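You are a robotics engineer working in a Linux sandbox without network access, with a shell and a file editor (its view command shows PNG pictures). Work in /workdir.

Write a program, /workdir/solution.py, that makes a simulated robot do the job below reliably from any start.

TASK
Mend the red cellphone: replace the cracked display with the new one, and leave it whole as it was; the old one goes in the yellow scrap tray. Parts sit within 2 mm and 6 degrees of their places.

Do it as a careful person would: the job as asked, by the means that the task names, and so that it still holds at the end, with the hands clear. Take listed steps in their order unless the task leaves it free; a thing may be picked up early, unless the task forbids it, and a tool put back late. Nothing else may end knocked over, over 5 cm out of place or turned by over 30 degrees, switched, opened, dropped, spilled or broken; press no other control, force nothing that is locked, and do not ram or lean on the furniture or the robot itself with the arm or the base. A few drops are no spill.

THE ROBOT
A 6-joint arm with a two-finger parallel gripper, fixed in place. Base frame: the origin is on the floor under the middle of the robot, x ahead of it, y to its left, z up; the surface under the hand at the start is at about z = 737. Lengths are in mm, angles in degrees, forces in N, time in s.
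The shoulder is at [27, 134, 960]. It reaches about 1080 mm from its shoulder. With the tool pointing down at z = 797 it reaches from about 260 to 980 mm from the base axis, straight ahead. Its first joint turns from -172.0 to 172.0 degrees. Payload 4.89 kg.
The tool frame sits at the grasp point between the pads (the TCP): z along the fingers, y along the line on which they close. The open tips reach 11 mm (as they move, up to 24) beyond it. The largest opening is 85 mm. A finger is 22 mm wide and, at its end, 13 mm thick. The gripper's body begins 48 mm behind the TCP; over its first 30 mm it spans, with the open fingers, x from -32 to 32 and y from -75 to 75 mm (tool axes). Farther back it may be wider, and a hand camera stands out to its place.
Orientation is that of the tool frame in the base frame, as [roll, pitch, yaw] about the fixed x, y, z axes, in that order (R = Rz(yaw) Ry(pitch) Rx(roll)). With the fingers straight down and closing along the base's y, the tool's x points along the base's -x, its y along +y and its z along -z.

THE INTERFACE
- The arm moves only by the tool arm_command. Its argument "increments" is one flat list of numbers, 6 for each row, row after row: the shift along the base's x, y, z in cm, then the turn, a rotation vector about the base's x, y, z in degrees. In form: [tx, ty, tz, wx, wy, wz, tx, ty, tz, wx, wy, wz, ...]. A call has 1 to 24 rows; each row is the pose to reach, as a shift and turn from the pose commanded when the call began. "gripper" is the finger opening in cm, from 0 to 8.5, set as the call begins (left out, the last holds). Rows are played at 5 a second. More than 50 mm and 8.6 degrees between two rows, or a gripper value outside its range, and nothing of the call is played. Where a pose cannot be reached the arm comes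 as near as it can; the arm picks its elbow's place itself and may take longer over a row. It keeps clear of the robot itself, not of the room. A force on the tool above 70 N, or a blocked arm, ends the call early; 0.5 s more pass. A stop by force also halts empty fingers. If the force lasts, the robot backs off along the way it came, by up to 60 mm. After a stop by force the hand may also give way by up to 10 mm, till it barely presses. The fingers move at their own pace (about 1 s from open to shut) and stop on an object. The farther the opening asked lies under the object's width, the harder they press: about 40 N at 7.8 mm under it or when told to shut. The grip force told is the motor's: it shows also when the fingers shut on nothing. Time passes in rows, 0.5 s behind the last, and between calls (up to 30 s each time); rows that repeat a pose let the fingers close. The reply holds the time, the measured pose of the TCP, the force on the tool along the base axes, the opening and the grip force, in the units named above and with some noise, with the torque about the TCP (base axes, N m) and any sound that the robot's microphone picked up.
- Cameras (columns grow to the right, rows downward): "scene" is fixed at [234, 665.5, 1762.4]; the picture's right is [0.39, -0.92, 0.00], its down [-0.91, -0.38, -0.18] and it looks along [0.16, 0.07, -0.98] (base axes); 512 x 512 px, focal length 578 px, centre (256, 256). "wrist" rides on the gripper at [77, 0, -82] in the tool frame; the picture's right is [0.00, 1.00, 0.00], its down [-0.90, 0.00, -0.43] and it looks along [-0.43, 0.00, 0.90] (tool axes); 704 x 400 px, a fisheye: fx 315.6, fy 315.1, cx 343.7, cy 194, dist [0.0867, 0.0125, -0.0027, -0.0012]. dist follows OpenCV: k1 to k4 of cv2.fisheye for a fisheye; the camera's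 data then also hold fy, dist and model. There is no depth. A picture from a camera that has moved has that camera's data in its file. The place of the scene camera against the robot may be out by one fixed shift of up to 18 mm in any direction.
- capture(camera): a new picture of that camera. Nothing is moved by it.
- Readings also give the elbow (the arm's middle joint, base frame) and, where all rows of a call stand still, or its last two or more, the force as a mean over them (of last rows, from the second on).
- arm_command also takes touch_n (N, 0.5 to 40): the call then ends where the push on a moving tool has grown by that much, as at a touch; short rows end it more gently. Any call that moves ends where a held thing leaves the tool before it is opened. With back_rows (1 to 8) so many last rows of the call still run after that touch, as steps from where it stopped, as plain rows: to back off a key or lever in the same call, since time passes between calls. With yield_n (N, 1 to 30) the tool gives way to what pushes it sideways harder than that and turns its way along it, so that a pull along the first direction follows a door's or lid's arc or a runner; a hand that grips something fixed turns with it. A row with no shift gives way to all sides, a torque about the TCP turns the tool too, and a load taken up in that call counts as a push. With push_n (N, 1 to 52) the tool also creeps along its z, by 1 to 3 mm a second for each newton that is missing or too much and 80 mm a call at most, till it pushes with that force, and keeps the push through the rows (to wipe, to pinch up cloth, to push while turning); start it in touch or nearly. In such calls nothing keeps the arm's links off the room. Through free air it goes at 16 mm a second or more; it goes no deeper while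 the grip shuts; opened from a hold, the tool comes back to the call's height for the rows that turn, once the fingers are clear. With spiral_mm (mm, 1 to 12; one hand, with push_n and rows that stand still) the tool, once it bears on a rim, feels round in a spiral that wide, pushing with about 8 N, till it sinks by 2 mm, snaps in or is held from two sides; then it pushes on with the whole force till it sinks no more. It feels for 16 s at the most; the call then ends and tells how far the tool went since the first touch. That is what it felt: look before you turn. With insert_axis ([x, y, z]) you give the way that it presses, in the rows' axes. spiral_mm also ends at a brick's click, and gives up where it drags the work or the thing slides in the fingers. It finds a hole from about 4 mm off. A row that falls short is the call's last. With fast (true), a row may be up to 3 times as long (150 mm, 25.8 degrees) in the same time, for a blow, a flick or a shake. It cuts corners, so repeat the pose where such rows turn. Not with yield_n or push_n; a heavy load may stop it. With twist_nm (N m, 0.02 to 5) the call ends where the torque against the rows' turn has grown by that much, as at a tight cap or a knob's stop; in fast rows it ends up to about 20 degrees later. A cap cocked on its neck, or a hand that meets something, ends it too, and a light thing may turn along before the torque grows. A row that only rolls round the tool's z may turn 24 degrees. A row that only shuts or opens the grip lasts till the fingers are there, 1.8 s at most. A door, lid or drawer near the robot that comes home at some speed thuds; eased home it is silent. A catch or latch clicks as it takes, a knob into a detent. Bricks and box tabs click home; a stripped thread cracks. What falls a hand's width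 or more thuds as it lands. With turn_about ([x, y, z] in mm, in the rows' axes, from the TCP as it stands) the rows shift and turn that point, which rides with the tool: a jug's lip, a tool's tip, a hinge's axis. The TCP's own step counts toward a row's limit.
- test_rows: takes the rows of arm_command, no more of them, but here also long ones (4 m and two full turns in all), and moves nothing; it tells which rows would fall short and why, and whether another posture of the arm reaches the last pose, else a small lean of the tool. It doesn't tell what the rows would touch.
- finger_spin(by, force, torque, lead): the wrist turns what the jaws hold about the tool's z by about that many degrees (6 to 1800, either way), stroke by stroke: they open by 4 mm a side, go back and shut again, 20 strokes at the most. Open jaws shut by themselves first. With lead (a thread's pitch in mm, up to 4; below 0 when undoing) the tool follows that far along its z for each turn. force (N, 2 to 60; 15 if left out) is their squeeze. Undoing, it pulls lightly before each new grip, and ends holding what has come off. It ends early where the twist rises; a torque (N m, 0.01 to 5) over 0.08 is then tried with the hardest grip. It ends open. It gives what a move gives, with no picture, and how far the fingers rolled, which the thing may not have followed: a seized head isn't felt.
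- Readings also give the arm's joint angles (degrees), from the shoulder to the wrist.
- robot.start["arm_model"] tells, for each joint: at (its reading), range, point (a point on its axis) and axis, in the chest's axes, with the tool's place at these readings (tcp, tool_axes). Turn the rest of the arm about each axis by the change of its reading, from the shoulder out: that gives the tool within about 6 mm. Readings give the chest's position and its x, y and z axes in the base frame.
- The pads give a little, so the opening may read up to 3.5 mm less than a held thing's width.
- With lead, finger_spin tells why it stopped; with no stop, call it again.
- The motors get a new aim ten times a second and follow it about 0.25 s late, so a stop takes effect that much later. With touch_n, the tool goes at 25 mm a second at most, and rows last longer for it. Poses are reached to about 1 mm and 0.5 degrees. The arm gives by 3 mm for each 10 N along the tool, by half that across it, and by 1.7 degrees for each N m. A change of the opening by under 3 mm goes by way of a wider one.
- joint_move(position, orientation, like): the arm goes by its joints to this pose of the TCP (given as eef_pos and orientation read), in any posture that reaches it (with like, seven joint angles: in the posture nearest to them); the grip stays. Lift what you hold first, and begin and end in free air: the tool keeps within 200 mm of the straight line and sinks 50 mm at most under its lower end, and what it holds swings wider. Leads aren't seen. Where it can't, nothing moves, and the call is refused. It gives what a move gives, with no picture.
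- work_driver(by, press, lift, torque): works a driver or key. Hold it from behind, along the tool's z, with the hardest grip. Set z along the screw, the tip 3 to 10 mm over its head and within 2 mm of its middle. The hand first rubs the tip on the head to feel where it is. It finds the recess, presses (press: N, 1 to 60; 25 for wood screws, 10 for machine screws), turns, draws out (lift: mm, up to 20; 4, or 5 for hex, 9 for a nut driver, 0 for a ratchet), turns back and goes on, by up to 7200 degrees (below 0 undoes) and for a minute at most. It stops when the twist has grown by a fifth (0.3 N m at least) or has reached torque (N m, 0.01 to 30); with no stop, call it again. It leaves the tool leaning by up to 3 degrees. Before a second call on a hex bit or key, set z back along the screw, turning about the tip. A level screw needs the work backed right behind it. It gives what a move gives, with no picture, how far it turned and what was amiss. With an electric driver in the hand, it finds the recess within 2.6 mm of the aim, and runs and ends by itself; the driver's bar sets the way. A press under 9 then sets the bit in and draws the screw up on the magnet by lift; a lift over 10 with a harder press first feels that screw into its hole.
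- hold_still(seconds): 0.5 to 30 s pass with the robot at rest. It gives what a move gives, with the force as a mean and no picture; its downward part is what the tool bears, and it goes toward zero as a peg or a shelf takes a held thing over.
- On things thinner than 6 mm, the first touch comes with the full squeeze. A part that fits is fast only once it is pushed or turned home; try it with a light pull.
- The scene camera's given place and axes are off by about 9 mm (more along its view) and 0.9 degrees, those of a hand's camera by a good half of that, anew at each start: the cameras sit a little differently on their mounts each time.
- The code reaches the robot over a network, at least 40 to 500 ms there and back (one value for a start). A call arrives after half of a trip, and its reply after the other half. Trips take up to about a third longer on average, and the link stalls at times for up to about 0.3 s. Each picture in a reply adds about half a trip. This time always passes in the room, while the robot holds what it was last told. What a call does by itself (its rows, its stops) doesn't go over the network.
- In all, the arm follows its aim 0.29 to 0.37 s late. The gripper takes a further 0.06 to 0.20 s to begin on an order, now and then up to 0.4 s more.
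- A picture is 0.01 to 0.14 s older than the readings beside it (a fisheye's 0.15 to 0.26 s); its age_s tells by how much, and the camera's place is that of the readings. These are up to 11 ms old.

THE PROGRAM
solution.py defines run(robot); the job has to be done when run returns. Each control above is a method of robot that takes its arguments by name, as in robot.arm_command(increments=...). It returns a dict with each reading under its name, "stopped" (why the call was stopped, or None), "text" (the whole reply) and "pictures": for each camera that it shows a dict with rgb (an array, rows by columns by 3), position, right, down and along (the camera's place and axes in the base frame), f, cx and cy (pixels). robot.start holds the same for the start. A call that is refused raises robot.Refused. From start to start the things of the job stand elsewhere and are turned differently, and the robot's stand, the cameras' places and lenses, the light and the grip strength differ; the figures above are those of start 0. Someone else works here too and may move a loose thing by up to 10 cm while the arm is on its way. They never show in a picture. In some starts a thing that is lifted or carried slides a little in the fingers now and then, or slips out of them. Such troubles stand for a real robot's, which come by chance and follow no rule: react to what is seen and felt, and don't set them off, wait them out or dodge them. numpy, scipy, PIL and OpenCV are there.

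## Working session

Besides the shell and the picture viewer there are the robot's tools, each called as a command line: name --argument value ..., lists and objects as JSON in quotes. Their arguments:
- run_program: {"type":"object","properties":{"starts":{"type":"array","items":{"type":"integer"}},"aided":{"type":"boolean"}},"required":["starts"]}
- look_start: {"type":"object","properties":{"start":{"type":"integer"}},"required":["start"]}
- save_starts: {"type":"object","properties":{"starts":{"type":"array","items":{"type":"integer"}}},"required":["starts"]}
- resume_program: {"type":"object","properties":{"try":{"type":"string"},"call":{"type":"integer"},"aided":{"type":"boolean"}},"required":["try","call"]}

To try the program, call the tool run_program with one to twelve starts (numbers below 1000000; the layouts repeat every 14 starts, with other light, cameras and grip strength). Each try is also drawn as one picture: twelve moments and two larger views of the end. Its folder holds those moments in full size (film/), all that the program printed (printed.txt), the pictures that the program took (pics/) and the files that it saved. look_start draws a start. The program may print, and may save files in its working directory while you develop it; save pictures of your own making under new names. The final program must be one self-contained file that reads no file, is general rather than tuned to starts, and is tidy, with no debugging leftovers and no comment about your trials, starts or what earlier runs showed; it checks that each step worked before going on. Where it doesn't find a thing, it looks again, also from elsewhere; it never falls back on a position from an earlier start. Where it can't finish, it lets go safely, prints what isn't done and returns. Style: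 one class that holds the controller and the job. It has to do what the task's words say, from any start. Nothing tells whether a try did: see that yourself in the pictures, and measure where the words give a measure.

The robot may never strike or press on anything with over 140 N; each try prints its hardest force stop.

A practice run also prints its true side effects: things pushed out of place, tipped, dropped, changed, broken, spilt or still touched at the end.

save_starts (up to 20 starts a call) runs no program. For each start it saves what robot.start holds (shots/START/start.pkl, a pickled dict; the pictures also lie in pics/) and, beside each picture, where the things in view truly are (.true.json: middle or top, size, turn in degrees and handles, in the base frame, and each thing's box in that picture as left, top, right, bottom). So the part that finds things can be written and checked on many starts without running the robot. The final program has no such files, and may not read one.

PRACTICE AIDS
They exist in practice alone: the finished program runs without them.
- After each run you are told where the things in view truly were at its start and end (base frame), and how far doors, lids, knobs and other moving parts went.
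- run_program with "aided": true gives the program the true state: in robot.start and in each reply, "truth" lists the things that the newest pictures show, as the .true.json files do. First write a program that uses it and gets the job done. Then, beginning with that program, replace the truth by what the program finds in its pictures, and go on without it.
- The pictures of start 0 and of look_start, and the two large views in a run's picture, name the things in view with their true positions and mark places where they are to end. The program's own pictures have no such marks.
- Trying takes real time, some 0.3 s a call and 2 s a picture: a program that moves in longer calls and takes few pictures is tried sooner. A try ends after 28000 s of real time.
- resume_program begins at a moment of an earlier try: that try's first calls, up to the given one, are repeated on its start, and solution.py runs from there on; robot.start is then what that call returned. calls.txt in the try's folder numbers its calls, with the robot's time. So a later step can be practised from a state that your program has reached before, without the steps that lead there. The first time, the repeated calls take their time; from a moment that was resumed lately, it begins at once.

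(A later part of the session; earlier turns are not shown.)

run_program --starts '[102,103,104,105,106,107,108,109,110,111,112,113]'

```text
start 102: the program ran to its end; ended at 405 s after 270 calls; force stops 0; side effects: none; picture: runs/030_start102/film.png
truly, at the start (base frame, mm): keypad middle [323.0, 700.0, 762.0], turned -90.0 degrees; new display middle [312.0, 844.0, 743.0], turned -100.0 degrees; cellphone body middle [350.0, 700.0, 756.0], turned -90.0 degrees; red front shell middle [350.0, 700.0, 762.0], turned -90.0 degrees; cracked display middle [375.0, 700.0, 761.0], turned -90.0 degrees; scrap top [492.0, 609.0, 741.0], turned -88.0 degrees
truly, at the end (base frame, mm): keypad middle [323.0, 700.0, 762.0], turned -90.0 degrees; new display middle [374.0, 700.0, 761.0], turned -90.0 degrees; cellphone body middle [350.0, 700.0, 756.0], turned -90.0 degrees; display bezel middle [375.0, 700.0, 761.0], turned -90.0 degrees; red front shell middle [350.0, 700.0, 762.0], turned -90.0 degrees; cracked display middle [496.0, 606.0, 742.0], turned -88.0 degrees; scrap top [494.0, 608.0, 741.0], turned -88.0 degrees; yellow scrap tray middle [494.0, 608.0, 749.0], turned -88.0 degrees; leaflet middle [703.0, 688.0, 868.0], turned -94.0 degrees; pink cloth middle [533.0, 363.0, 752.0]; orange cloth middle [349.0, 309.0, 749.0]; yellow neck ring middle [552.0, 193.0, 740.0], turned -90.0 degrees
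take the cracked display out: the cracked display slipped out of the fingers
take the cracked display out: something is in the way
take the cracked display out: the fingers did not get down beside the cracked display
take the cracked display out: the cracked display slipped out of the fingers
The phone is mended and the cracked display is in the tray.

start 103: the program ran to its end; ended at 320 s after 218 calls; force stops 0; side effects: none; picture: runs/030_start103/film.png
truly, at the start (base frame, mm): keypad middle [323.0, 700.0, 762.0], turned -90.0 degrees; new display middle [305.0, 818.0, 746.0], turned -99.0 degrees; cellphone body middle [350.0, 700.0, 756.0], turned -90.0 degrees; red front shell middle [350.0, 700.0, 762.0], turned -90.0 degrees; cracked display middle [375.0, 700.0, 761.0], turned -90.0 degrees; scrap top [482.0, 568.0, 741.0], turned -78.0 degrees; yellow scrap tray middle [482.0, 568.0, 749.0], turned -78.0 degrees; orange cloth middle [349.0, 309.0, 749.0]; pink cloth middle [533.0, 363.0, 752.0]
truly, at the end (base frame, mm): keypad middle [323.0, 700.0, 762.0], turned -90.0 degrees; new display middle [374.0, 700.0, 761.0], turned -90.0 degrees; cellphone body middle [350.0, 700.0, 756.0], turned -90.0 degrees; display bezel middle [375.0, 700.0, 761.0], turned -90.0 degrees; red front shell middle [350.0, 700.0, 762.0], turned -90.0 degrees; cracked display middle [482.0, 570.0, 742.0], turned -79.0 degrees; scrap top [482.0, 568.0, 741.0], turned -78.0 degrees; yellow scrap tray middle [482.0, 568.0, 749.0], turned -78.0 degrees; pink cloth middle [533.0, 363.0, 752.0]; leaflet middle [735.0, 715.0, 868.0], turned -78.0 degrees; orange cloth middle [349.0, 309.0, 749.0]; yellow neck ring middle [552.0, 193.0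, 740.0], turned -90.0 degrees; mist pump middle [555.0, 116.0, 749.0], turned 174.0 degrees
The phone is mended and the cracked display is in the tray.

start 104: the program ran to its end; ended at 375 s after 217 calls; force stops 0; side effects: none; picture: runs/030_start104/film.png
truly, at the start (base frame, mm): keypad middle [323.0, 700.0, 762.0], turned -90.0 degrees; new display middle [280.0, 838.0, 743.0], turned -60.0 degrees; cellphone body middle [350.0, 700.0, 756.0], turned -90.0 degrees; display bezel middle [375.0, 700.0, 761.0], turned -90.0 degrees; red front shell middle [350.0, 700.0, 762.0], turned -90.0 degrees; cracked display middle [375.0, 700.0, 761.0], turned -90.0 degrees; scrap top [495.0, 609.0, 741.0], turned -86.0 degrees; orange cloth middle [349.0, 309.0, 749.0]; pink cloth middle [533.0, 363.0, 752.0]; yellow scrap tray middle [495.0, 609.0, 749.0], turned -86.0 degrees; yellow neck ring middle [552.0, 193.0, 740.0], turned -90.0 degrees; mist pump middle [555.0, 116.0, 749.0], turned 174.0 degrees
truly, at the end (base frame, mm): keypad middle [323.0, 700.0, 762.0], turned -90.0 degrees; new display middle [375.0, 700.0, 761.0], turned -90.0 degrees; cellphone body middle [350.0, 700.0, 756.0], turned -90.0 degrees; display bezel middle [375.0, 700.0, 761.0], turned -90.0 degrees; red front shell middle [350.0, 700.0, 762.0], turned -90.0 degrees; cracked display middle [496.0, 609.0, 742.0], turned -86.0 degrees; scrap top [495.0, 609.0, 741.0], turned -86.0 degrees; yellow scrap tray middle [495.0, 609.0, 749.0], turned -86.0 degrees; leaflet middle [713.0, 712.0, 868.0], turned -90.0 degrees; pink cloth middle [533.0, 363.0, 752.0]; orange cloth middle [349.0, 309.0, 749.0]; yellow neck ring middle [552.0, 193.0,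 740.0], turned -90.0 degrees
The phone is mended and the cracked display is in the tray.

start 105: the program ran to its end; ended at 329 s after 220 calls; force stops 0; side effects: none; picture: runs/030_start105/film.png
truly, at the start (base frame, mm): keypad middle [323.0, 700.0, 762.0], turned -90.0 degrees; new display middle [322.0, 822.0, 746.0], turned -92.0 degrees; cellphone body middle [350.0, 700.0, 756.0], turned -90.0 degrees; display bezel middle [375.0, 700.0, 761.0], turned -90.0 degrees; red front shell middle [350.0, 700.0, 762.0], turned -90.0 degrees; cracked display middle [375.0, 700.0, 761.0], turned -90.0 degrees; scrap top [480.0, 598.0, 741.0], turned -83.0 degrees; mist pump middle [555.0, 115.0, 749.0], turned 174.0 degrees; yellow neck ring middle [552.0, 193.0, 740.0], turned -90.0 degrees; purple bottle middle [552.0, 25.0, 787.0], turned -90.0 degrees; leaflet middle [724.0, 25.0, 868.0], turned -90.0 degrees; pink cloth middle [534.0, 363.0, 752.0]; orange cloth middle [349.0, 309.0, 749.0]
truly, at the end (base frame, mm): keypad middle [323.0, 700.0, 762.0], turned -90.0 degrees; new display middle [375.0, 700.0, 761.0], turned -90.0 degrees; cellphone body middle [350.0, 700.0, 756.0], turned -90.0 degrees; red front shell middle [350.0, 700.0, 762.0], turned -90.0 degrees; cracked display middle [466.0, 623.0, 742.0], turned -135.0 degrees; scrap top [480.0, 598.0, 741.0], turned -83.0 degrees; yellow scrap tray middle [480.0, 598.0, 749.0], turned -83.0 degrees; leaflet middle [779.0, 664.0, 868.0], turned -89.0 degrees; pink cloth middle [534.0, 363.0, 752.0]; orange cloth middle [349.0, 309.0, 749.0]
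take the cracked display out: the cracked display slipped out of the fingers
The phone is mended and the cracked display is in the tray.

start 106: the program ran to its end; ended at 321 s after 223 calls; force stops 0; side effects: none; picture: runs/030_start106/film.png
truly, at the start (base frame, mm): keypad middle [323.0, 700.0, 762.0], turned -90.0 degrees; new display middle [334.0, 815.0, 744.0], turned -118.0 degrees; cellphone body middle [350.0, 700.0, 756.0], turned -90.0 degrees; red front shell middle [350.0, 700.0, 762.0], turned -90.0 degrees; cracked display middle [375.0, 700.0, 761.0], turned -90.0 degrees; scrap top [490.0, 587.0, 741.0], turned -88.0 degrees; yellow scrap tray middle [490.0, 587.0, 749.0], turned -88.0 degrees; orange cloth middle [349.0, 309.0, 749.0]; pink cloth middle [534.0, 363.0, 752.0]
truly, at the end (base frame, mm): keypad middle [324.0, 700.0, 762.0], turned -90.0 degrees; new display middle [375.0, 700.0, 761.0], turned -90.0 degrees; cellphone body middle [350.0, 700.0, 756.0], turned -90.0 degrees; display bezel middle [375.0, 700.0, 761.0], turned -90.0 degrees; red front shell middle [350.0, 700.0, 762.0], turned -90.0 degrees; cracked display middle [491.0, 586.0, 742.0], turned -88.0 degrees; scrap top [490.0, 587.0, 741.0], turned -88.0 degrees; yellow scrap tray middle [490.0, 587.0, 749.0], turned -88.0 degrees; pink cloth middle [534.0, 363.0, 752.0]; leaflet middle [712.0, 752.0, 868.0], turned -80.0 degrees; orange cloth middle [349.0, 309.0, 749.0]; yellow neck ring middle [552.0, 193.0, 740.0], turned -90.0 degrees
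The phone is mended and the cracked display is in the tray.

start 107: the program ran to its end; ended at 336 s after 227 calls; force stops 0; side effects: none; picture: runs/030_start107/film.png
truly, at the start (base frame, mm): keypad middle [323.0, 700.0, 762.0], turned -90.0 degrees; new display middle [312.0, 831.0, 746.0], turned -89.0 degrees; cellphone body middle [350.0, 700.0, 756.0], turned -90.0 degrees; red front shell middle [350.0, 700.0, 762.0], turned -90.0 degrees; cracked display middle [375.0, 700.0, 761.0], turned -90.0 degrees; scrap top [338.0, 587.0, 741.0], turned -78.0 degrees
truly, at the end (base frame, mm): keypad middle [323.0, 700.0, 762.0], turned -90.0 degrees; new display middle [374.0, 700.0, 761.0], turned -90.0 degrees; cellphone body middle [350.0, 700.0, 756.0], turned -90.0 degrees; display bezel middle [375.0, 700.0, 761.0], turned -90.0 degrees; red front shell middle [350.0, 700.0, 762.0], turned -90.0 degrees; cracked display middle [339.0, 587.0, 742.0], turned -78.0 degrees; scrap top [338.0, 587.0, 741.0], turned -78.0 degrees; yellow scrap tray middle [338.0, 587.0, 749.0], turned -78.0 degrees; orange cloth middle [349.0, 309.0, 749.0]; pink cloth middle [533.0, 363.0, 752.0]; leaflet middle [765.0, 710.0, 868.0], turned -90.0 degrees
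The phone is mended and the cracked display is in the tray.

start 108: the program ran to its end; ended at 439 s after 240 calls; force stops 0; side effects: none; picture: runs/030_start108/film.png
truly, at the start (base frame, mm): keypad middle [323.0, 700.0, 762.0], turned -90.0 degrees; new display middle [313.0, 818.0, 746.0], turned -103.0 degrees; cellphone body middle [350.0, 700.0, 756.0], turned -90.0 degrees; red front shell middle [350.0, 700.0, 762.0], turned -90.0 degrees; cracked display middle [375.0, 700.0, 761.0], turned -90.0 degrees; scrap top [496.0, 576.0, 741.0], turned -100.0 degrees
truly, at the end (base frame, mm): keypad middle [323.0, 700.0, 762.0], turned -90.0 degrees; new display middle [375.0, 700.0, 761.0], turned -90.0 degrees; cellphone body middle [350.0, 700.0, 756.0], turned -90.0 degrees; display bezel middle [375.0, 700.0, 761.0], turned -90.0 degrees; red front shell middle [350.0, 700.0, 762.0], turned -90.0 degrees; cracked display middle [495.0, 575.0, 742.0], turned -100.0 degrees; scrap top [496.0, 576.0, 741.0], turned -100.0 degrees; yellow scrap tray middle [496.0, 576.0, 749.0], turned -100.0 degrees; pink cloth middle [533.0, 363.0, 752.0]; leaflet middle [717.0, 688.0, 868.0], turned -91.0 degrees; orange cloth middle [349.0, 309.0, 749.0]; yellow neck ring middle [552.0, 193.0, 740.0], turned -90.0 degrees; mist pump middle [555.0, 116.0, 749.0], turned 174.0 degrees
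fit the front shell: the fingers missed the front shell
The phone is mended and the cracked display is in the tray.

start 109: the program ran to its end; ended at 363 s after 248 calls; force stops 0; side effects: none; picture: runs/030_start109/film.png
truly, at the start (base frame, mm): keypad middle [323.0, 700.0, 762.0], turned -90.0 degrees; new display middle [312.0, 811.0, 745.0], turned -117.0 degrees; cellphone body middle [350.0, 700.0, 756.0], turned -90.0 degrees; display bezel middle [375.0, 700.0, 761.0], turned -90.0 degrees; red front shell middle [350.0, 700.0, 762.0], turned -90.0 degrees; cracked display middle [375.0, 700.0, 761.0], turned -90.0 degrees; scrap top [492.0, 622.0, 741.0], turned -89.0 degrees; pink cloth middle [533.0, 363.0, 752.0]; orange cloth middle [349.0, 309.0, 749.0]; yellow neck ring middle [552.0, 193.0, 740.0], turned -90.0 degrees; mist pump middle [555.0, 116.0, 749.0], turned 174.0 degrees; purple bottle middle [552.0, 25.0, 787.0], turned -90.0 degrees; yellow scrap tray middle [492.0, 622.0, 749.0], turned -89.0 degrees
truly, at the end (base frame, mm): keypad middle [323.0, 700.0, 762.0], turned -90.0 degrees; new display middle [374.0, 700.0, 761.0], turned -90.0 degrees; cellphone body middle [350.0, 700.0, 756.0], turned -90.0 degrees; display bezel middle [375.0, 700.0, 761.0], turned -90.0 degrees; red front shell middle [350.0, 700.0, 762.0], turned -90.0 degrees; cracked display middle [491.0, 621.0, 742.0], turned -89.0 degrees; scrap top [492.0, 622.0, 741.0], turned -89.0 degrees; yellow scrap tray middle [492.0, 622.0, 749.0], turned -89.0 degrees; leaflet middle [743.0, 632.0, 868.0], turned -98.0 degrees; pink cloth middle [533.0, 363.0, 752.0]; orange cloth middle [349.0, 309.0, 749.0]; yellow neck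 ring middle [552.0, 193.0, 740.0], turned -90.0 degrees
The phone is mended and the cracked display is in the tray.

start 110: the program ran to its end; ended at 454 s after 290 calls; force stops 0; side effects: none; picture: runs/030_start110/film.png
truly, at the start (base frame, mm): keypad middle [323.0, 700.0, 762.0], turned -90.0 degrees; new display middle [317.0, 826.0, 746.0], turned -115.0 degrees; cellphone body middle [350.0, 700.0, 756.0], turned -90.0 degrees; red front shell middle [350.0, 700.0, 762.0], turned -90.0 degrees; cracked display middle [375.0, 700.0, 761.0], turned -90.0 degrees; scrap top [489.0, 622.0, 741.0], turned -82.0 degrees; orange cloth middle [349.0, 309.0, 749.0]
truly, at the end (base frame, mm): keypad middle [324.0, 700.0, 762.0], turned -90.0 degrees; new display middle [375.0, 700.0, 761.0], turned -90.0 degrees; cellphone body middle [350.0, 700.0, 756.0], turned -90.0 degrees; display bezel middle [375.0, 700.0, 761.0], turned -90.0 degrees; red front shell middle [350.0, 700.0, 762.0], turned -90.0 degrees; cracked display middle [489.0, 621.0, 742.0], turned -82.0 degrees; scrap top [489.0, 622.0, 741.0], turned -82.0 degrees; yellow scrap tray middle [489.0, 622.0, 749.0], turned -82.0 degrees; leaflet middle [742.0, 665.0, 868.0], turned -95.0 degrees; pink cloth middle [534.0, 363.0, 752.0]; orange cloth middle [349.0, 309.0, 749.0]; yellow neck ring middle [552.0, 193.0, 740.0], turned -90.0 degrees
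The phone is mended and the cracked display is in the tray.

start 111: the program ran to its end; ended at 353 s after 224 calls; force stops 0; side effects: none; picture: runs/030_start111/film.png
truly, at the start (base frame, mm): keypad middle [323.0, 700.0, 762.0], turned -90.0 degrees; new display middle [287.0, 826.0, 744.0], turned -60.0 degrees; cellphone body middle [350.0, 700.0, 756.0], turned -90.0 degrees; red front shell middle [350.0, 700.0, 762.0], turned -90.0 degrees; cracked display middle [375.0, 700.0, 761.0], turned -90.0 degrees; scrap top [492.0, 664.0, 741.0], turned -101.0 degrees
truly, at the end (base frame, mm): keypad middle [324.0, 700.0, 762.0], turned -90.0 degrees; new display middle [375.0, 700.0, 761.0], turned -90.0 degrees; cellphone body middle [350.0, 700.0, 756.0], turned -90.0 degrees; display bezel middle [375.0, 700.0, 761.0], turned -90.0 degrees; red front shell middle [350.0, 700.0, 762.0], turned -90.0 degrees; cracked display middle [492.0, 664.0, 742.0], turned -101.0 degrees; scrap top [492.0, 664.0, 741.0], turned -101.0 degrees; yellow scrap tray middle [492.0, 664.0, 749.0], turned -101.0 degrees; leaflet middle [719.0, 752.0, 868.0], turned -90.0 degrees; pink cloth middle [534.0, 363.0, 752.0]; orange cloth middle [349.0, 309.0, 749.0]
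The phone is mended and the cracked display is in the tray.

start 112: the program ran to its end; ended at 402 s after 229 calls; force stops 0; side effects: none; picture: runs/030_start112/film.png
truly, at the start (base frame, mm): keypad middle [323.0, 700.0, 762.0], turned -90.0 degrees; new display middle [278.0, 832.0, 743.0], turned -77.0 degrees; cellphone body middle [350.0, 700.0, 756.0], turned -90.0 degrees; red front shell middle [350.0, 700.0, 762.0], turned -90.0 degrees; cracked display middle [375.0, 700.0, 761.0], turned -90.0 degrees; scrap top [452.0, 572.0, 741.0], turned -85.0 degrees; yellow scrap tray middle [452.0, 572.0, 749.0], turned -85.0 degrees; orange cloth middle [349.0, 309.0, 749.0]
truly, at the end (base frame, mm): keypad middle [323.0, 700.0, 762.0], turned -90.0 degrees; new display middle [375.0, 700.0, 761.0], turned -90.0 degrees; cellphone body middle [350.0, 700.0, 756.0], turned -90.0 degrees; display bezel middle [375.0, 700.0, 761.0], turned -90.0 degrees; red front shell middle [350.0, 700.0, 762.0], turned -90.0 degrees; cracked display middle [452.0, 572.0, 742.0], turned -84.0 degrees; scrap top [452.0, 572.0, 741.0], turned -85.0 degrees; yellow scrap tray middle [452.0, 572.0, 749.0], turned -85.0 degrees; pink cloth middle [534.0, 363.0, 752.0]; orange cloth middle [349.0, 309.0, 749.0]; leaflet middle [765.0, 693.0, 868.0], turned -91.0 degrees; yellow neck ring middle [552.0, 193.0, 740.0], turned -90.0 degrees; mist pump middle [555.0, 115.0, 749.0], turned 174.0 degrees
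The phone is mended and the cracked display is in the tray.

start 113: the program ran to its end; ended at 440 s after 224 calls; force stops 0; side effects: none; picture: runs/030_start113/film.png
truly, at the start (base frame, mm): keypad middle [323.0, 700.0, 762.0], turned -90.0 degrees; new display middle [274.0, 821.0, 742.0], turned -90.0 degrees; cellphone body middle [350.0, 700.0, 756.0], turned -90.0 degrees; red front shell middle [350.0, 700.0, 762.0], turned -90.0 degrees; cracked display middle [375.0, 700.0, 761.0], turned -90.0 degrees; scrap top [476.0, 581.0, 741.0], turned -73.0 degrees; orange cloth middle [349.0, 309.0, 749.0]; pink cloth middle [534.0, 363.0, 752.0]; yellow neck ring middle [552.0, 193.0, 740.0], turned -90.0 degrees; mist pump middle [555.0, 115.0, 749.0], turned 174.0 degrees; yellow scrap tray middle [476.0, 581.0, 749.0], turned -73.0 degrees; purple bottle middle [552.0, 25.0, 787.0], turned -90.0 degrees
truly, at the end (base frame, mm): keypad middle [323.0, 700.0, 762.0], turned -90.0 degrees; new display middle [375.0, 700.0, 761.0], turned -90.0 degrees; cellphone body middle [350.0, 700.0, 756.0], turned -90.0 degrees; display bezel middle [375.0, 700.0, 761.0], turned -90.0 degrees; red front shell middle [350.0, 700.0, 762.0], turned -90.0 degrees; cracked display middle [477.0, 581.0, 742.0], turned -73.0 degrees; scrap top [476.0, 581.0, 741.0], turned -73.0 degrees; yellow scrap tray middle [476.0, 581.0, 749.0], turned -73.0 degrees; pink cloth middle [534.0, 363.0, 752.0]; leaflet middle [739.0, 716.0, 868.0], turned -93.0 degrees; orange cloth middle [349.0, 309.0, 749.0]; yellow neck ring middle [552.0, 193.0, 740.0], turned -90.0 degrees
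The phone is mended and the cracked display is in the tray.
```

View /workdir/runs/030_start102/film.png

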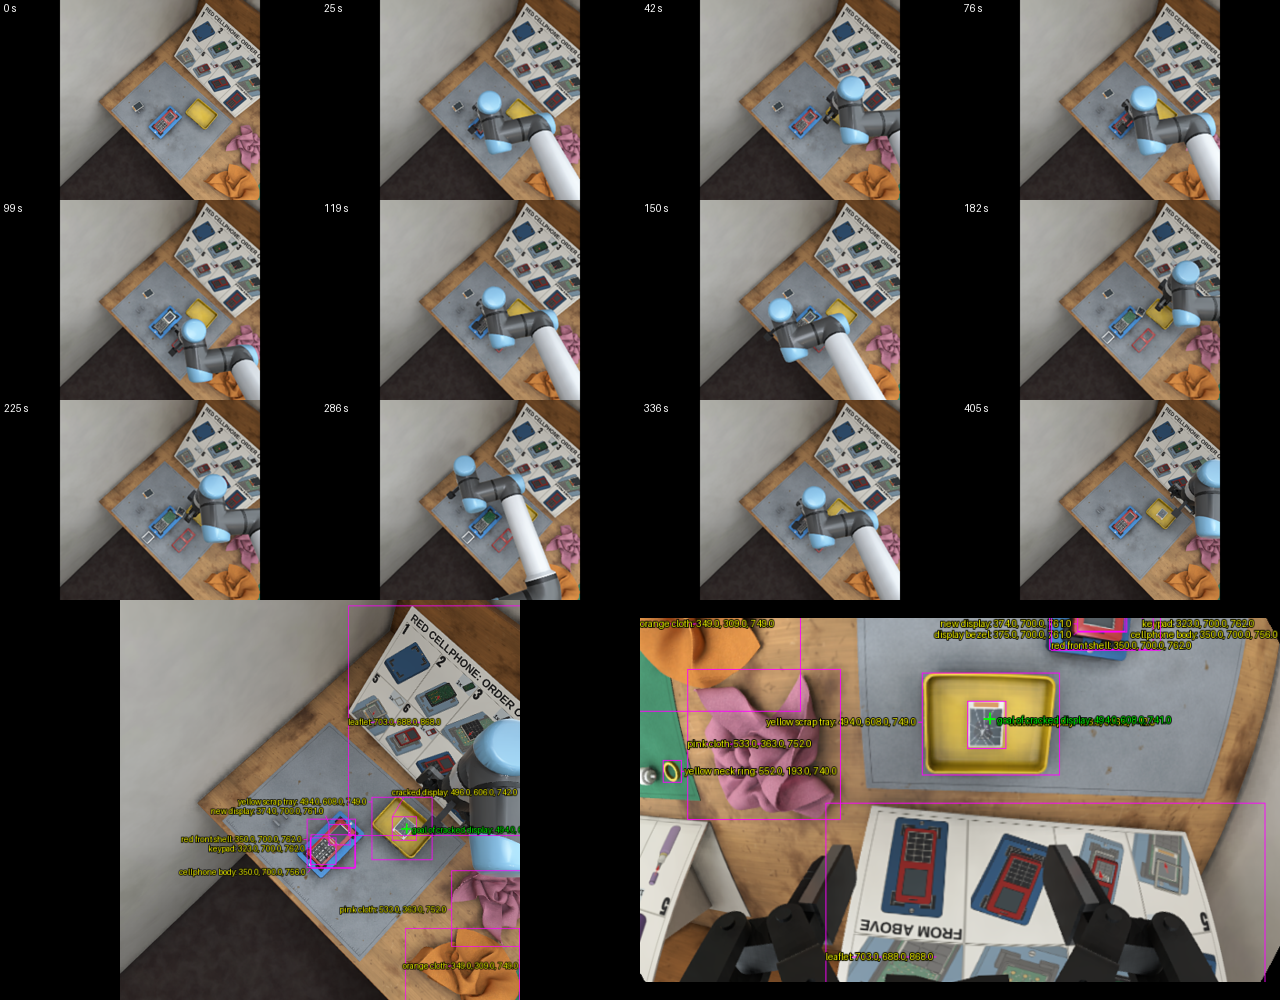

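```bash
cd /workdir && sed -n 130,560p solution.py
```

```text
BOARD_OVER_MAT = 22.0
BOARD_OVER_HOLDER = 8.0
HOLDER = (70, 37)               # half length and half width
TRAY_FLOOR = 4.0
MAP_RADIUS, MAP_CELL = 260, 2.0
VIEW_RADIUS = 890               # the hand looks from no farther out than this
SPOT_RADIUS = 830               # parts are laid within this, where there is room
STEEP = 35                      # a part that is tilted by more stands rather than lies
ROUNDS = 16                     # rounds of looking and acting that one step may take

# How far a fit may stray from its guess: along x, y, z and about x, y, z.
LEVEL = (15, 15, 15, 0.01, 0.01, 5)
FREE = (5, 5, 5, 10, 10, 5)
RESTING = (5, 5, 0.01, 0.01, 0.01, 5)
MOUNT = (6, 6, 6, 0.6, 0.6, 0.6)


class Trouble(Exception):
    """An action did not work out; its step looks again and goes on from what it sees."""


class Unseen(Trouble):
    """A thing was looked for from all sides and not found."""


class Mender:
    def __init__(self, robot):
        self.robot = robot
        self.note(robot.start)
        self.aim = self.tool    # commanded pose; self.tool is the measured one
        self.mount = inv(self.tool) @ self.camera_of(robot.start['pictures']['wrist'])
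        self.mat = ROUGH_TABLE
        self.phone = None       # frame of the front shell in its place
        self.clutter = None     # map of the places where nothing may be laid
        self.where = {}         # last known pose of each thing
        self.old = OLD          # the cracked display, as it was last seen
        self.held = None        # the part in the hand, its pose there, the opening on it
        self.in_hand = None
        self.span = None
        self.latched = False
        self.failed_grips = []
        self.drags = []

    # ---------------------------------------------------------------- the job

    def run(self):
        steps = (('find the phone', self.find_phone),
                 ('find the new display, the tray and room to work', self.find_supplies),
                 ('take the front shell off', lambda: self.take_off(SHELL)),
                 ('take the bezel off', lambda: self.take_off(BEZEL)),
                 ('take the cracked display out', self.take_out),
                 ('fit the new display', lambda: self.install(NEW)),
                 ('fit the bezel', lambda: self.install(BEZEL)),
                 ('fit the front shell', lambda: self.install(SHELL)),
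                 ('have the cracked display lie in the scrap tray', self.scrap))
        for number, (name, step) in enumerate(steps):
            if not self.work(name, step):
                print('Not done:', '; '.join(name for name, _ in steps[number:]))
                break
        else:
            print('The phone is mended and the cracked display is in the tray.')
        self.work('move the hand clear', self.withdraw)

    def work(self, name, step):
        """Repeat a step till it sees that its aim is reached."""
        self.latched, self.failed_grips, self.drags = False, [], []
        rounds = ROUNDS
        while rounds > 0:
            rounds -= 1
            try:
                self.let_go()
                if step():
                    return True
            except (Trouble, self.robot.Refused) as trouble:
                print(f'{name}: {trouble}')
                if isinstance(trouble, Unseen):
                    rounds -= 3
        return False

    def find_phone(self):
        for spot in self.phone_spots():
            self.travel(self.eye_pose(spot, 310, -65), opening=85)
            found = self.sightings(SHELL, self.picture(), self.planes(spot, BOARD_OVER_MAT), 250, cell=2)
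            if found:
                self.calibrate(found[0])
                self.feel_height()
                return True
        raise Trouble('the phone is not to be seen')

    def find_supplies(self):
        views = list(self.overviews(0))
        self.map_clutter(views)
        for part in (TRAY, NEW):
            if part.name not in self.where:
                self.locate(part, views)
        self.block(self.clutter, self.where[NEW.name], 50, 40)   # its props are too small for the map
        return True

    def take_off(self, part):
        frame = self.locate(part)
        if self.rests(frame, self.mat):
            return True
        self.pick(part, frame)
        self.lay()
        return False

    def take_out(self):
        """Scrap the cracked display. If it falls out of sight, it is looked for again at the end."""
        try:
            return self.scrap()
        except Unseen:
            if self.seated(OLD, self.where[OLD.name]):
                raise
            return True

    def scrap(self):
        tray = self.locate(TRAY)
        try:
            frame = self.locate(self.old)
        except Unseen:
            self.old = OLD_UPSIDE_DOWN if self.old is OLD else OLD
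            frame = self.locate(self.old)
        corners = carry(frame, corners_of(OLD))
        if over(tray, corners, TRAY.length / 2, TRAY.width / 2).all() and corners[:, 2].max() < self.mat + TRAY.height:
            return True
        self.pick(self.old, frame)
        self.lay_in_tray(tray)
        return False

    def install(self, part):
        frame = self.locate(part)
        if self.seated(part, frame):
            if part.rails is None or self.latched:
                return True
            if self.press(part):
                return False
        true_grip = self.pick(part, frame) and self.rests(frame, self.mat)
        if not (true_grip and self.insert(part)):
            self.lay()
        return False

    def withdraw(self):
        x, y, z = self.aim[:3, 3]
        inward = min(SPOT_RADIUS / np.hypot(x, y) - 1, 0)
        self.shift((x * inward, y * inward, max(self.mat + 200 - z, 1)), step=25, opening=85)
        return True

    # ---------------------------------------------------------------- places

    def home(self, part):
        return self.phone @ pose((part.seat, 0, 0))

    def seated(self, part, frame):
        error = inv(self.home(part)) @ frame
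        return norm(error[:2, 3]) < 1.7 and abs(yaw_of(error)) < 3 and self.rests(frame, self.phone[2, 3])

    @staticmethod
    def rests(frame, height):
        return tilt_of(frame) < 3 and -3 < frame[2, 3] - height < 1.8

    def ground(self, points):
        """Height of the mat, the holder or the phone under these points."""
        board = self.phone[2, 3]
        areas = [over(self.phone, points, SHELL.length / 2, SHELL.width / 2), over(self.phone, points, *HOLDER)]
        return np.select(areas, [board, board - BOARD_OVER_HOLDER], self.mat)

    def skyline(self, points, part):
        """Height of the ground with the things on it, but for one part."""
        heights = self.ground(points)
        for other in THINGS:
            if other.name != part.name:
                frame, half = self.where[other.name], np.array([other.length, other.width]) / 2
                hollow = other is TRAY and over(frame, points, *(half - 5))
                top = frame[2, 3] + np.where(hollow, TRAY_FLOOR, other.height)
                heights = np.maximum(heights, top * over(frame, points, *(half + 1)))
        return heights

    def map_clutter(self, views):
        """Mark all that isn't bare mat, which is told by its colour."""
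        total, count = 0, 0
        for view in views:
            levels, seen = self.plan_view(view, flat(self.phone, self.mat), MAP_RADIUS, MAP_CELL)
            total = total + seen[..., None] * levels[..., 1:] / (levels[..., :1] + 10)
            count = count + seen
        colour = total / np.maximum(count, 1)[..., None]
        middle = (slice(len(colour) // 4, -len(colour) // 4),) * 2
        odd = norm(colour - np.median(colour[middle][count[middle] > 0], axis=0), axis=2) > 0.15
        odd = cv2.morphologyEx(np.uint8(odd | (count == 0)), cv2.MORPH_OPEN, np.ones((7, 7), np.uint8))
        labels = cv2.connectedComponents(1 - odd)[1]
        self.clutter = np.uint8(labels != np.argmax(np.bincount(labels[middle].ravel(), 1 - odd[middle].ravel())))
        self.block(self.clutter, self.phone, *HOLDER)

    def cells(self, points):
        """Rows and columns of the clutter map at these points."""
        return np.int32(np.rint((carry(inv(self.phone), points)[..., :2] + MAP_RADIUS) / MAP_CELL))

    def cluttered(self, points):
        return self.clutter[tuple(np.clip(self.cells(points), 0, len(self.clutter) - 1).T)]

    def block(self, chart, frame, half_length, half_width):
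        box = [(x * half_length, y * half_width, 0) for x, y in ((-1, -1), (-1, 1), (1, 1), (1, -1))]
        cv2.fillConvexPoly(chart, self.cells(carry(frame, box))[:, ::-1].copy(), 1)

    def free_spot(self, part):
        """A near place on the mat with room for the part and the fingers, over a clear way."""
        chart = self.clutter.copy()
        for other in THINGS:
            if other.name != part.name:
                self.block(chart, self.where[other.name], other.length / 2 + 5, other.width / 2 + 10)

        def covered(half_length, half_width):
            size = (int(half_width / MAP_CELL) * 2 + 1, int(half_length / MAP_CELL) * 2 + 1)
            return 1 - cv2.blur(np.float32(1 - chart), size, borderType=cv2.BORDER_CONSTANT)

        cells = np.moveaxis(np.indices(chart.shape), 0, -1)
        here = self.cells(self.aim[:3, 3])
        places = carry(self.phone, np.dstack([cells * MAP_CELL - MAP_RADIUS, np.zeros(chart.shape)]))
        cost = MAP_CELL * norm(cells - here, axis=2)
        cost += np.maximum(norm(places[..., :2], axis=2) - SPOT_RADIUS, 0) ** 2 / 15
        cost += 30000 * covered(part.length / 2 + (10 if self.held_across() else 22), part.width / 2 + 26)
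        cost += 200 * covered(part.length / 2 + 25, part.width / 2 + 40)
        under = covered(part.length / 2, part.width / 2)
        for share in np.linspace(0.1, 0.9, 9):
            way = np.clip(np.int32(here + share * (cells - here)), 0, len(chart) - 1)
            cost += 25 * under[way[..., 0], way[..., 1]]
        for cell in self.peaks(cost.max() - cost, 30, 20 / MAP_CELL):
            spot = pose((*places[cell][:2], self.mat), (0, 0, yaw_of(self.phone)))
            if self.reachable(raised(self.laying_pose(spot), 45)):
                return spot
        return flat(self.aim @ self.in_hand, self.mat)

    # ---------------------------------------------------------------- handling

    def feel_height(self):
        """Touch the holder on both sides of the phone; correct all heights by that."""
        opening = SHELL.width + 9
        contact = raised(self.facing(self.phone), finger_reach(opening) - BOARD_OVER_HOLDER)
        self.travel(raised(contact, 22), opening=opening)
        self.settle(raised(contact, 22))
        if not self.touch(38):
            raise Trouble('the holder is not where it was seen')
        error = self.tool[2, 3] - finger_reach(self.opening) + BOARD_OVER_HOLDER - self.phone[2, 3]
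        self.phone = self.where[SHELL.name] = raised(self.phone, error)
        self.mount = pose((0, 0, -error)) @ self.mount
        self.mat = self.phone[2, 3] - BOARD_OVER_MAT
        for part in (BEZEL, OLD):
            self.where[part.name] = self.home(part)

    def grips(self, part, frame):
        """Grips with room for the fingers, best first: the part's pose in the hand, the width between the pads."""
        def hand_at(spot, width):
            hands = [spot @ pose((0, 0, finger_reach(width)), (0, 0, flip)) @ DOWN for flip in (0, 180)]
            return min(hands, key=lambda hand: max(abs(self.twist(at @ hand)) for at in (frame, self.home(part))))

        if self.seated(part, frame):
            return [(inv(hand_at(pose(), part.width)), part.width)]
        sides = [(pose(), part.width, part.length)]
        if part.length < 70 and self.ground(frame[:3, 3]) < self.phone[2, 3]:
            sides.append((pose(turn=(0, 0, 90)), part.length, part.width))
        leans = [lean for lean in range(-72, 73, 12) if abs(lean) < max(tilt_of(frame), 25)]
        options = []
        for (side, width, length), share, lean in product(sides, np.linspace(-0.6, 0.6, 13), leans):
            # The fingertips go as deep as the ground lets them, till the pads cover the part's whole height.
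            spot = side @ pose((length * share, 0, 0), (0, lean, 0))
            beside = np.outer((-1, 1), width / 2 + np.arange(3, 19, 3))
            tips = carry(frame @ spot, grid(np.linspace(-12.5, 12.5, 5), beside))
            blocked = (self.skyline(tips, part) - tips[:, 2]).max()
            spot = spot @ pose((0, 0, max(blocked, -11 * np.sin(np.radians(abs(lean))))))
            face = grid(np.arange(0.5, length) - length / 2, 0, np.linspace(0.05, 0.95, 10) * part.height)
            x, _, z = carry(inv(spot) @ side, face).T
            covered = ((np.abs(x) < 11) & (z > 0)).reshape(-1, 10).mean(1)
            if covered.max() > 0.35 and covered.sum() > 3 and tilt_of(frame @ spot) < 32:
                failures = sum(width == tried and norm(place - (frame @ spot)[:3, 3]) < 5.5
                               for tried, place in self.failed_grips)
                cost = abs(share) * length / 6 + (width > length) + abs(lean) / 24 + 2.5 * failures
                options.append((cost - min(covered.sum(), 22) / 7, inv(hand_at(spot, width)), width))
        return [option[1:] for option in sorted(options, key=lambda option: option[0])]

    def drag(self, part, frame):
        """Hook the shut fingertips into a part's window, or behind its edge, and draw it toward open mat."""
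        span = np.linspace(-1, 1, 15)
        body = carry(frame, grid(span * part.length / 2, span * part.width / 2, part.height))
        room = carry(flat(frame, self.mat), grid(span * (part.length / 2 + 3), span * (part.width / 2 + 20)))
        options = []
        for quarter, distance in product(range(4), (25, 45)):
            side = frame @ pose((0, 0, part.height - 1), (0, 0, 90 * quarter))
            heading = pose(turn=(0, 0, yaw_of(side)))
            if part.window is None:   # the hand leans back, so that the tips' face bears on the edge
                edge = carry(side, (-(part.length, part.width)[quarter % 2] / 2 - 3, 0, 0))
                tips = pose(edge) @ heading @ pose(turn=(0, -12, 0)) @ pose((11, 0, 0))
            else:
                tips = pose(carry(frame, (part.window, 0, part.height - 1))) @ heading
            way = heading[:3, 0] * distance
            finger = carry(tips, grid((-14, 0), (-14, 0, 14)))
            blocked = max((self.skyline(finger, part) - finger[:, 2]).max(), 0)
            swept = np.vstack([points + share * way for points in (body, finger) for share in (0.5, 1)])
            bumped = np.sum(self.skyline(swept, part) > np.maximum(swept[:, 2], self.mat + 12))
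            crowded = np.mean(self.skyline(room + way, part) + 5 * self.cluttered(room + way))
            outward = max(norm((frame[:3, 3] + way)[:2]) - SPOT_RADIUS, 0)
            tries = sum(norm(way - tried) < 15 for tried in self.drags)
            options.append((blocked / 3 + bumped ** 0.5 + crowded + outward / 50 + 1.5 * tries, tips, way))
        _, tips, way = min(options, key=lambda option: option[0])
        self.failed_grips = []
        self.drags.append(way)
        rise = body[:, 2].max() + 6 - tips[2, 3]
        hover = self.facing(tips @ pose((0, 0, finger_reach(0) + rise)))
        self.travel(hover, opening=1)
        self.grip(1)
        self.settle(hover)
        if self.touch(rise + tips[2, 3] - self.mat + 4):
            self.command(np.outer(np.linspace(0, 1, 24) ** 1.5, (*way, 0, 0, 0)), push_n=4, touch_n=15)
            self.where[part.name] = flat(pose(way / 2) @ frame, self.mat)
        self.shift((0, 0, 14), step=4)

    def pick(self, part, frame):
        """Grip and lift a part. Tells whether it is held across its middle, the tips level with its foot."""
        in_phone = self.seated(part, frame)
        resting = in_phone or self.rests(frame, self.mat)
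        if in_phone:
            frame = self.home(part)
        elif tilt_of(frame) < 2:
            frame = flat(frame, frame[2, 3])
        for in_hand, width in self.grips(part, frame) if in_phone or len(self.failed_grips) < 3 else ():
            level = frame @ inv(in_hand)
            if self.reachable(level @ pose((0, 0, -40))):
                break
        else:
            self.drag(part, frame)
            raise Trouble(f'the {part.name} had to be drawn clear')
        self.failed_grips.append((width, carry(level, (0, 0, finger_reach(width)))))
        # The shell is flush with the phone's body, so the tips have to stop above the seam.
        over_seam = part is SHELL and self.ground(frame[:3, 3]) > frame[2, 3] - 2.5 > self.mat + 15
        opening = width + (4.6 if in_phone and not over_seam else 7.5)
        hover = level @ pose((0, 0, -part.height - 4))
        self.travel(hover, opening=opening)
        self.settle(hover)
        if over_seam:
            self.lower(level @ pose((0, 0, -0.9)))
            self.settle(level @ pose((0, 0, -0.9)), tolerance=0.55)
        else:
            self.touch(part.height + (8 if resting else 5.5))
        short = finger_reach(width) - finger_reach(opening) - (inv(level) @ self.tool)[2, 3]
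        if short > 0.75 * part.height:
            raise Trouble(f'the fingers did not get down beside the {part.name}')
        self.grip(width - 5.5)
        if abs(self.opening - width) > 2:
            self.grip(opening)
            raise Trouble(f'the fingers missed the {part.name}')
        shallow = short + in_hand[2, 3] - finger_reach(width)
        true_grip = width == part.width and tilt_of(in_hand) < 1 and abs(shallow) < 1.8 and abs(in_hand[0, 3]) < 12
        in_hand[::2, 3] = (inv(self.tool) @ frame)[::2, 3]
        self.held, self.in_hand, self.span, self.latched = part, in_hand, self.opening, False
        if self.shift((0, 0, 14), step=3, touch_n=25):
            self.release()
            raise Trouble(f'the {part.name} does not come up')
        self.failed_grips = []
        return true_grip

    def held_across(self):
        return abs(self.in_hand[1, 1]) > 0.7

    def look_in_hand(self):
        """Measure how the held part sits between the pads, where it can slide and pitch."""
        slack = (3, 0.3, 3, 0.3, 6, 0.3) if self.held_across() else (0.3, 3, 3, 6, 0.3, 0.3)
        view = self.picture()
        fits = [self.fit(self.held, self.tool @ pose((x, 0, 0)) @ self.in_hand, [view], slack) for x in (0, -4, 4)]
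        frame, quality = max(fits, key=lambda fit: fit[1])
        if quality > 0.5:
            self.in_hand = inv(self.tool) @ frame
        return quality > 0.5

    def lay(self):
        """Lay the held part on the mat, in line with the phone."""
        part = self.held
        for _ in range(3):
            spot, clutter = self.free_spot(part), self.clutter.copy()
            self.block(self.clutter, spot, part.length / 2, part.width / 2)   # stays barred if it doesn't serve
            self.travel(raised(self.laying_pose(spot), 30))
            self.look_in_hand()
            goal = self.laying_pose(spot)
            self.move(raised(goal, 30))
            if not self.move(raised(goal, 7), step=4, touch_n=3):
                self.touch(14)
            if self.tool[2, 3] - goal[2, 3] < 4.5:
                self.clutter = clutter
                break
        self.release()

    def laying_pose(self, spot):
        """The tool's pose that sets the held part on a spot, as flat as a moderate lean allows."""
        goal = spot @ inv(self.in_hand)
        if tilt_of(goal) > 25:
            axis = np.cross(goal[:3, 2], (0, 0, -1))
            goal = pose(spot[:3, 3], axis / norm(axis) * (tilt_of(goal) - 25)) @ pose(-spot[:3, 3]) @ goal
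        tips = grid((-11, 11), (-self.span / 2 - 13, self.span / 2 + 13), finger_reach(self.span))
        lowest = carry(goal, np.vstack([tips, carry(self.in_hand, corners_of(self.held))]))[:, 2].min()
        return raised(goal, spot[2, 3] - lowest)

    def lay_in_tray(self, tray):
        floor = raised(tray, TRAY_FLOOR) @ pose(turn=(0, 0, 90 * self.held_across()))
        goal = min((self.laying_pose(floor @ pose(turn=(0, 0, flip))) for flip in (0, 180)),
                   key=lambda tool: abs(self.twist(tool)))
        self.travel(raised(goal, 45) @ pose((-20, 0, 0)))
        if self.fit(TRAY, tray, [self.picture()], (3, 3, 1, 0.1, 0.1, 2))[1] < 0.45:
            raise Trouble('the tray is not where it was seen')
        self.travel(raised(goal, 7))
        self.touch(14)
        if self.tool[2, 3] - goal[2, 3] > 8:
            raise Trouble('the floor of the tray is not where it was seen')
        self.release()

    def insert(self, part):
        """Set the held part into its seat and let go. Tells whether that worked."""
        square = self.in_hand.copy()
        self.travel(raised(self.home(part) @ inv(square), 14))
        if not self.look_in_hand():
            return False
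        slid = inv(square) @ self.in_hand
        if norm(turn_of(slid)) > 2.5 or abs(slid[2, 3]) > 2 or abs(slid[0, 3]) > 8:
            return False
        # Where the picture and the grip nearly agree, their mean is best; a slide shows only in the picture.
        square[::2, 3] = (self.in_hand[:3, 3] + np.clip((square - self.in_hand)[:3, 3] / 2, -0.6, 0.6))[::2]
        goal = self.home(part) @ inv(square)
        self.settle(raised(goal, 8), tolerance=1)
        self.settle(raised(goal, 5.5), tolerance=0.6)
        self.touch(9)
        # Under a light load, work the part toward its place till it sinks in.
        for nudge in range(24):
            error = (self.tool @ square - self.home(part))[:3, 3]
            sunk = error[2] < part.play
            if self.latched or sunk and abs(error @ goal[:3, 0]) < 0.6:
```

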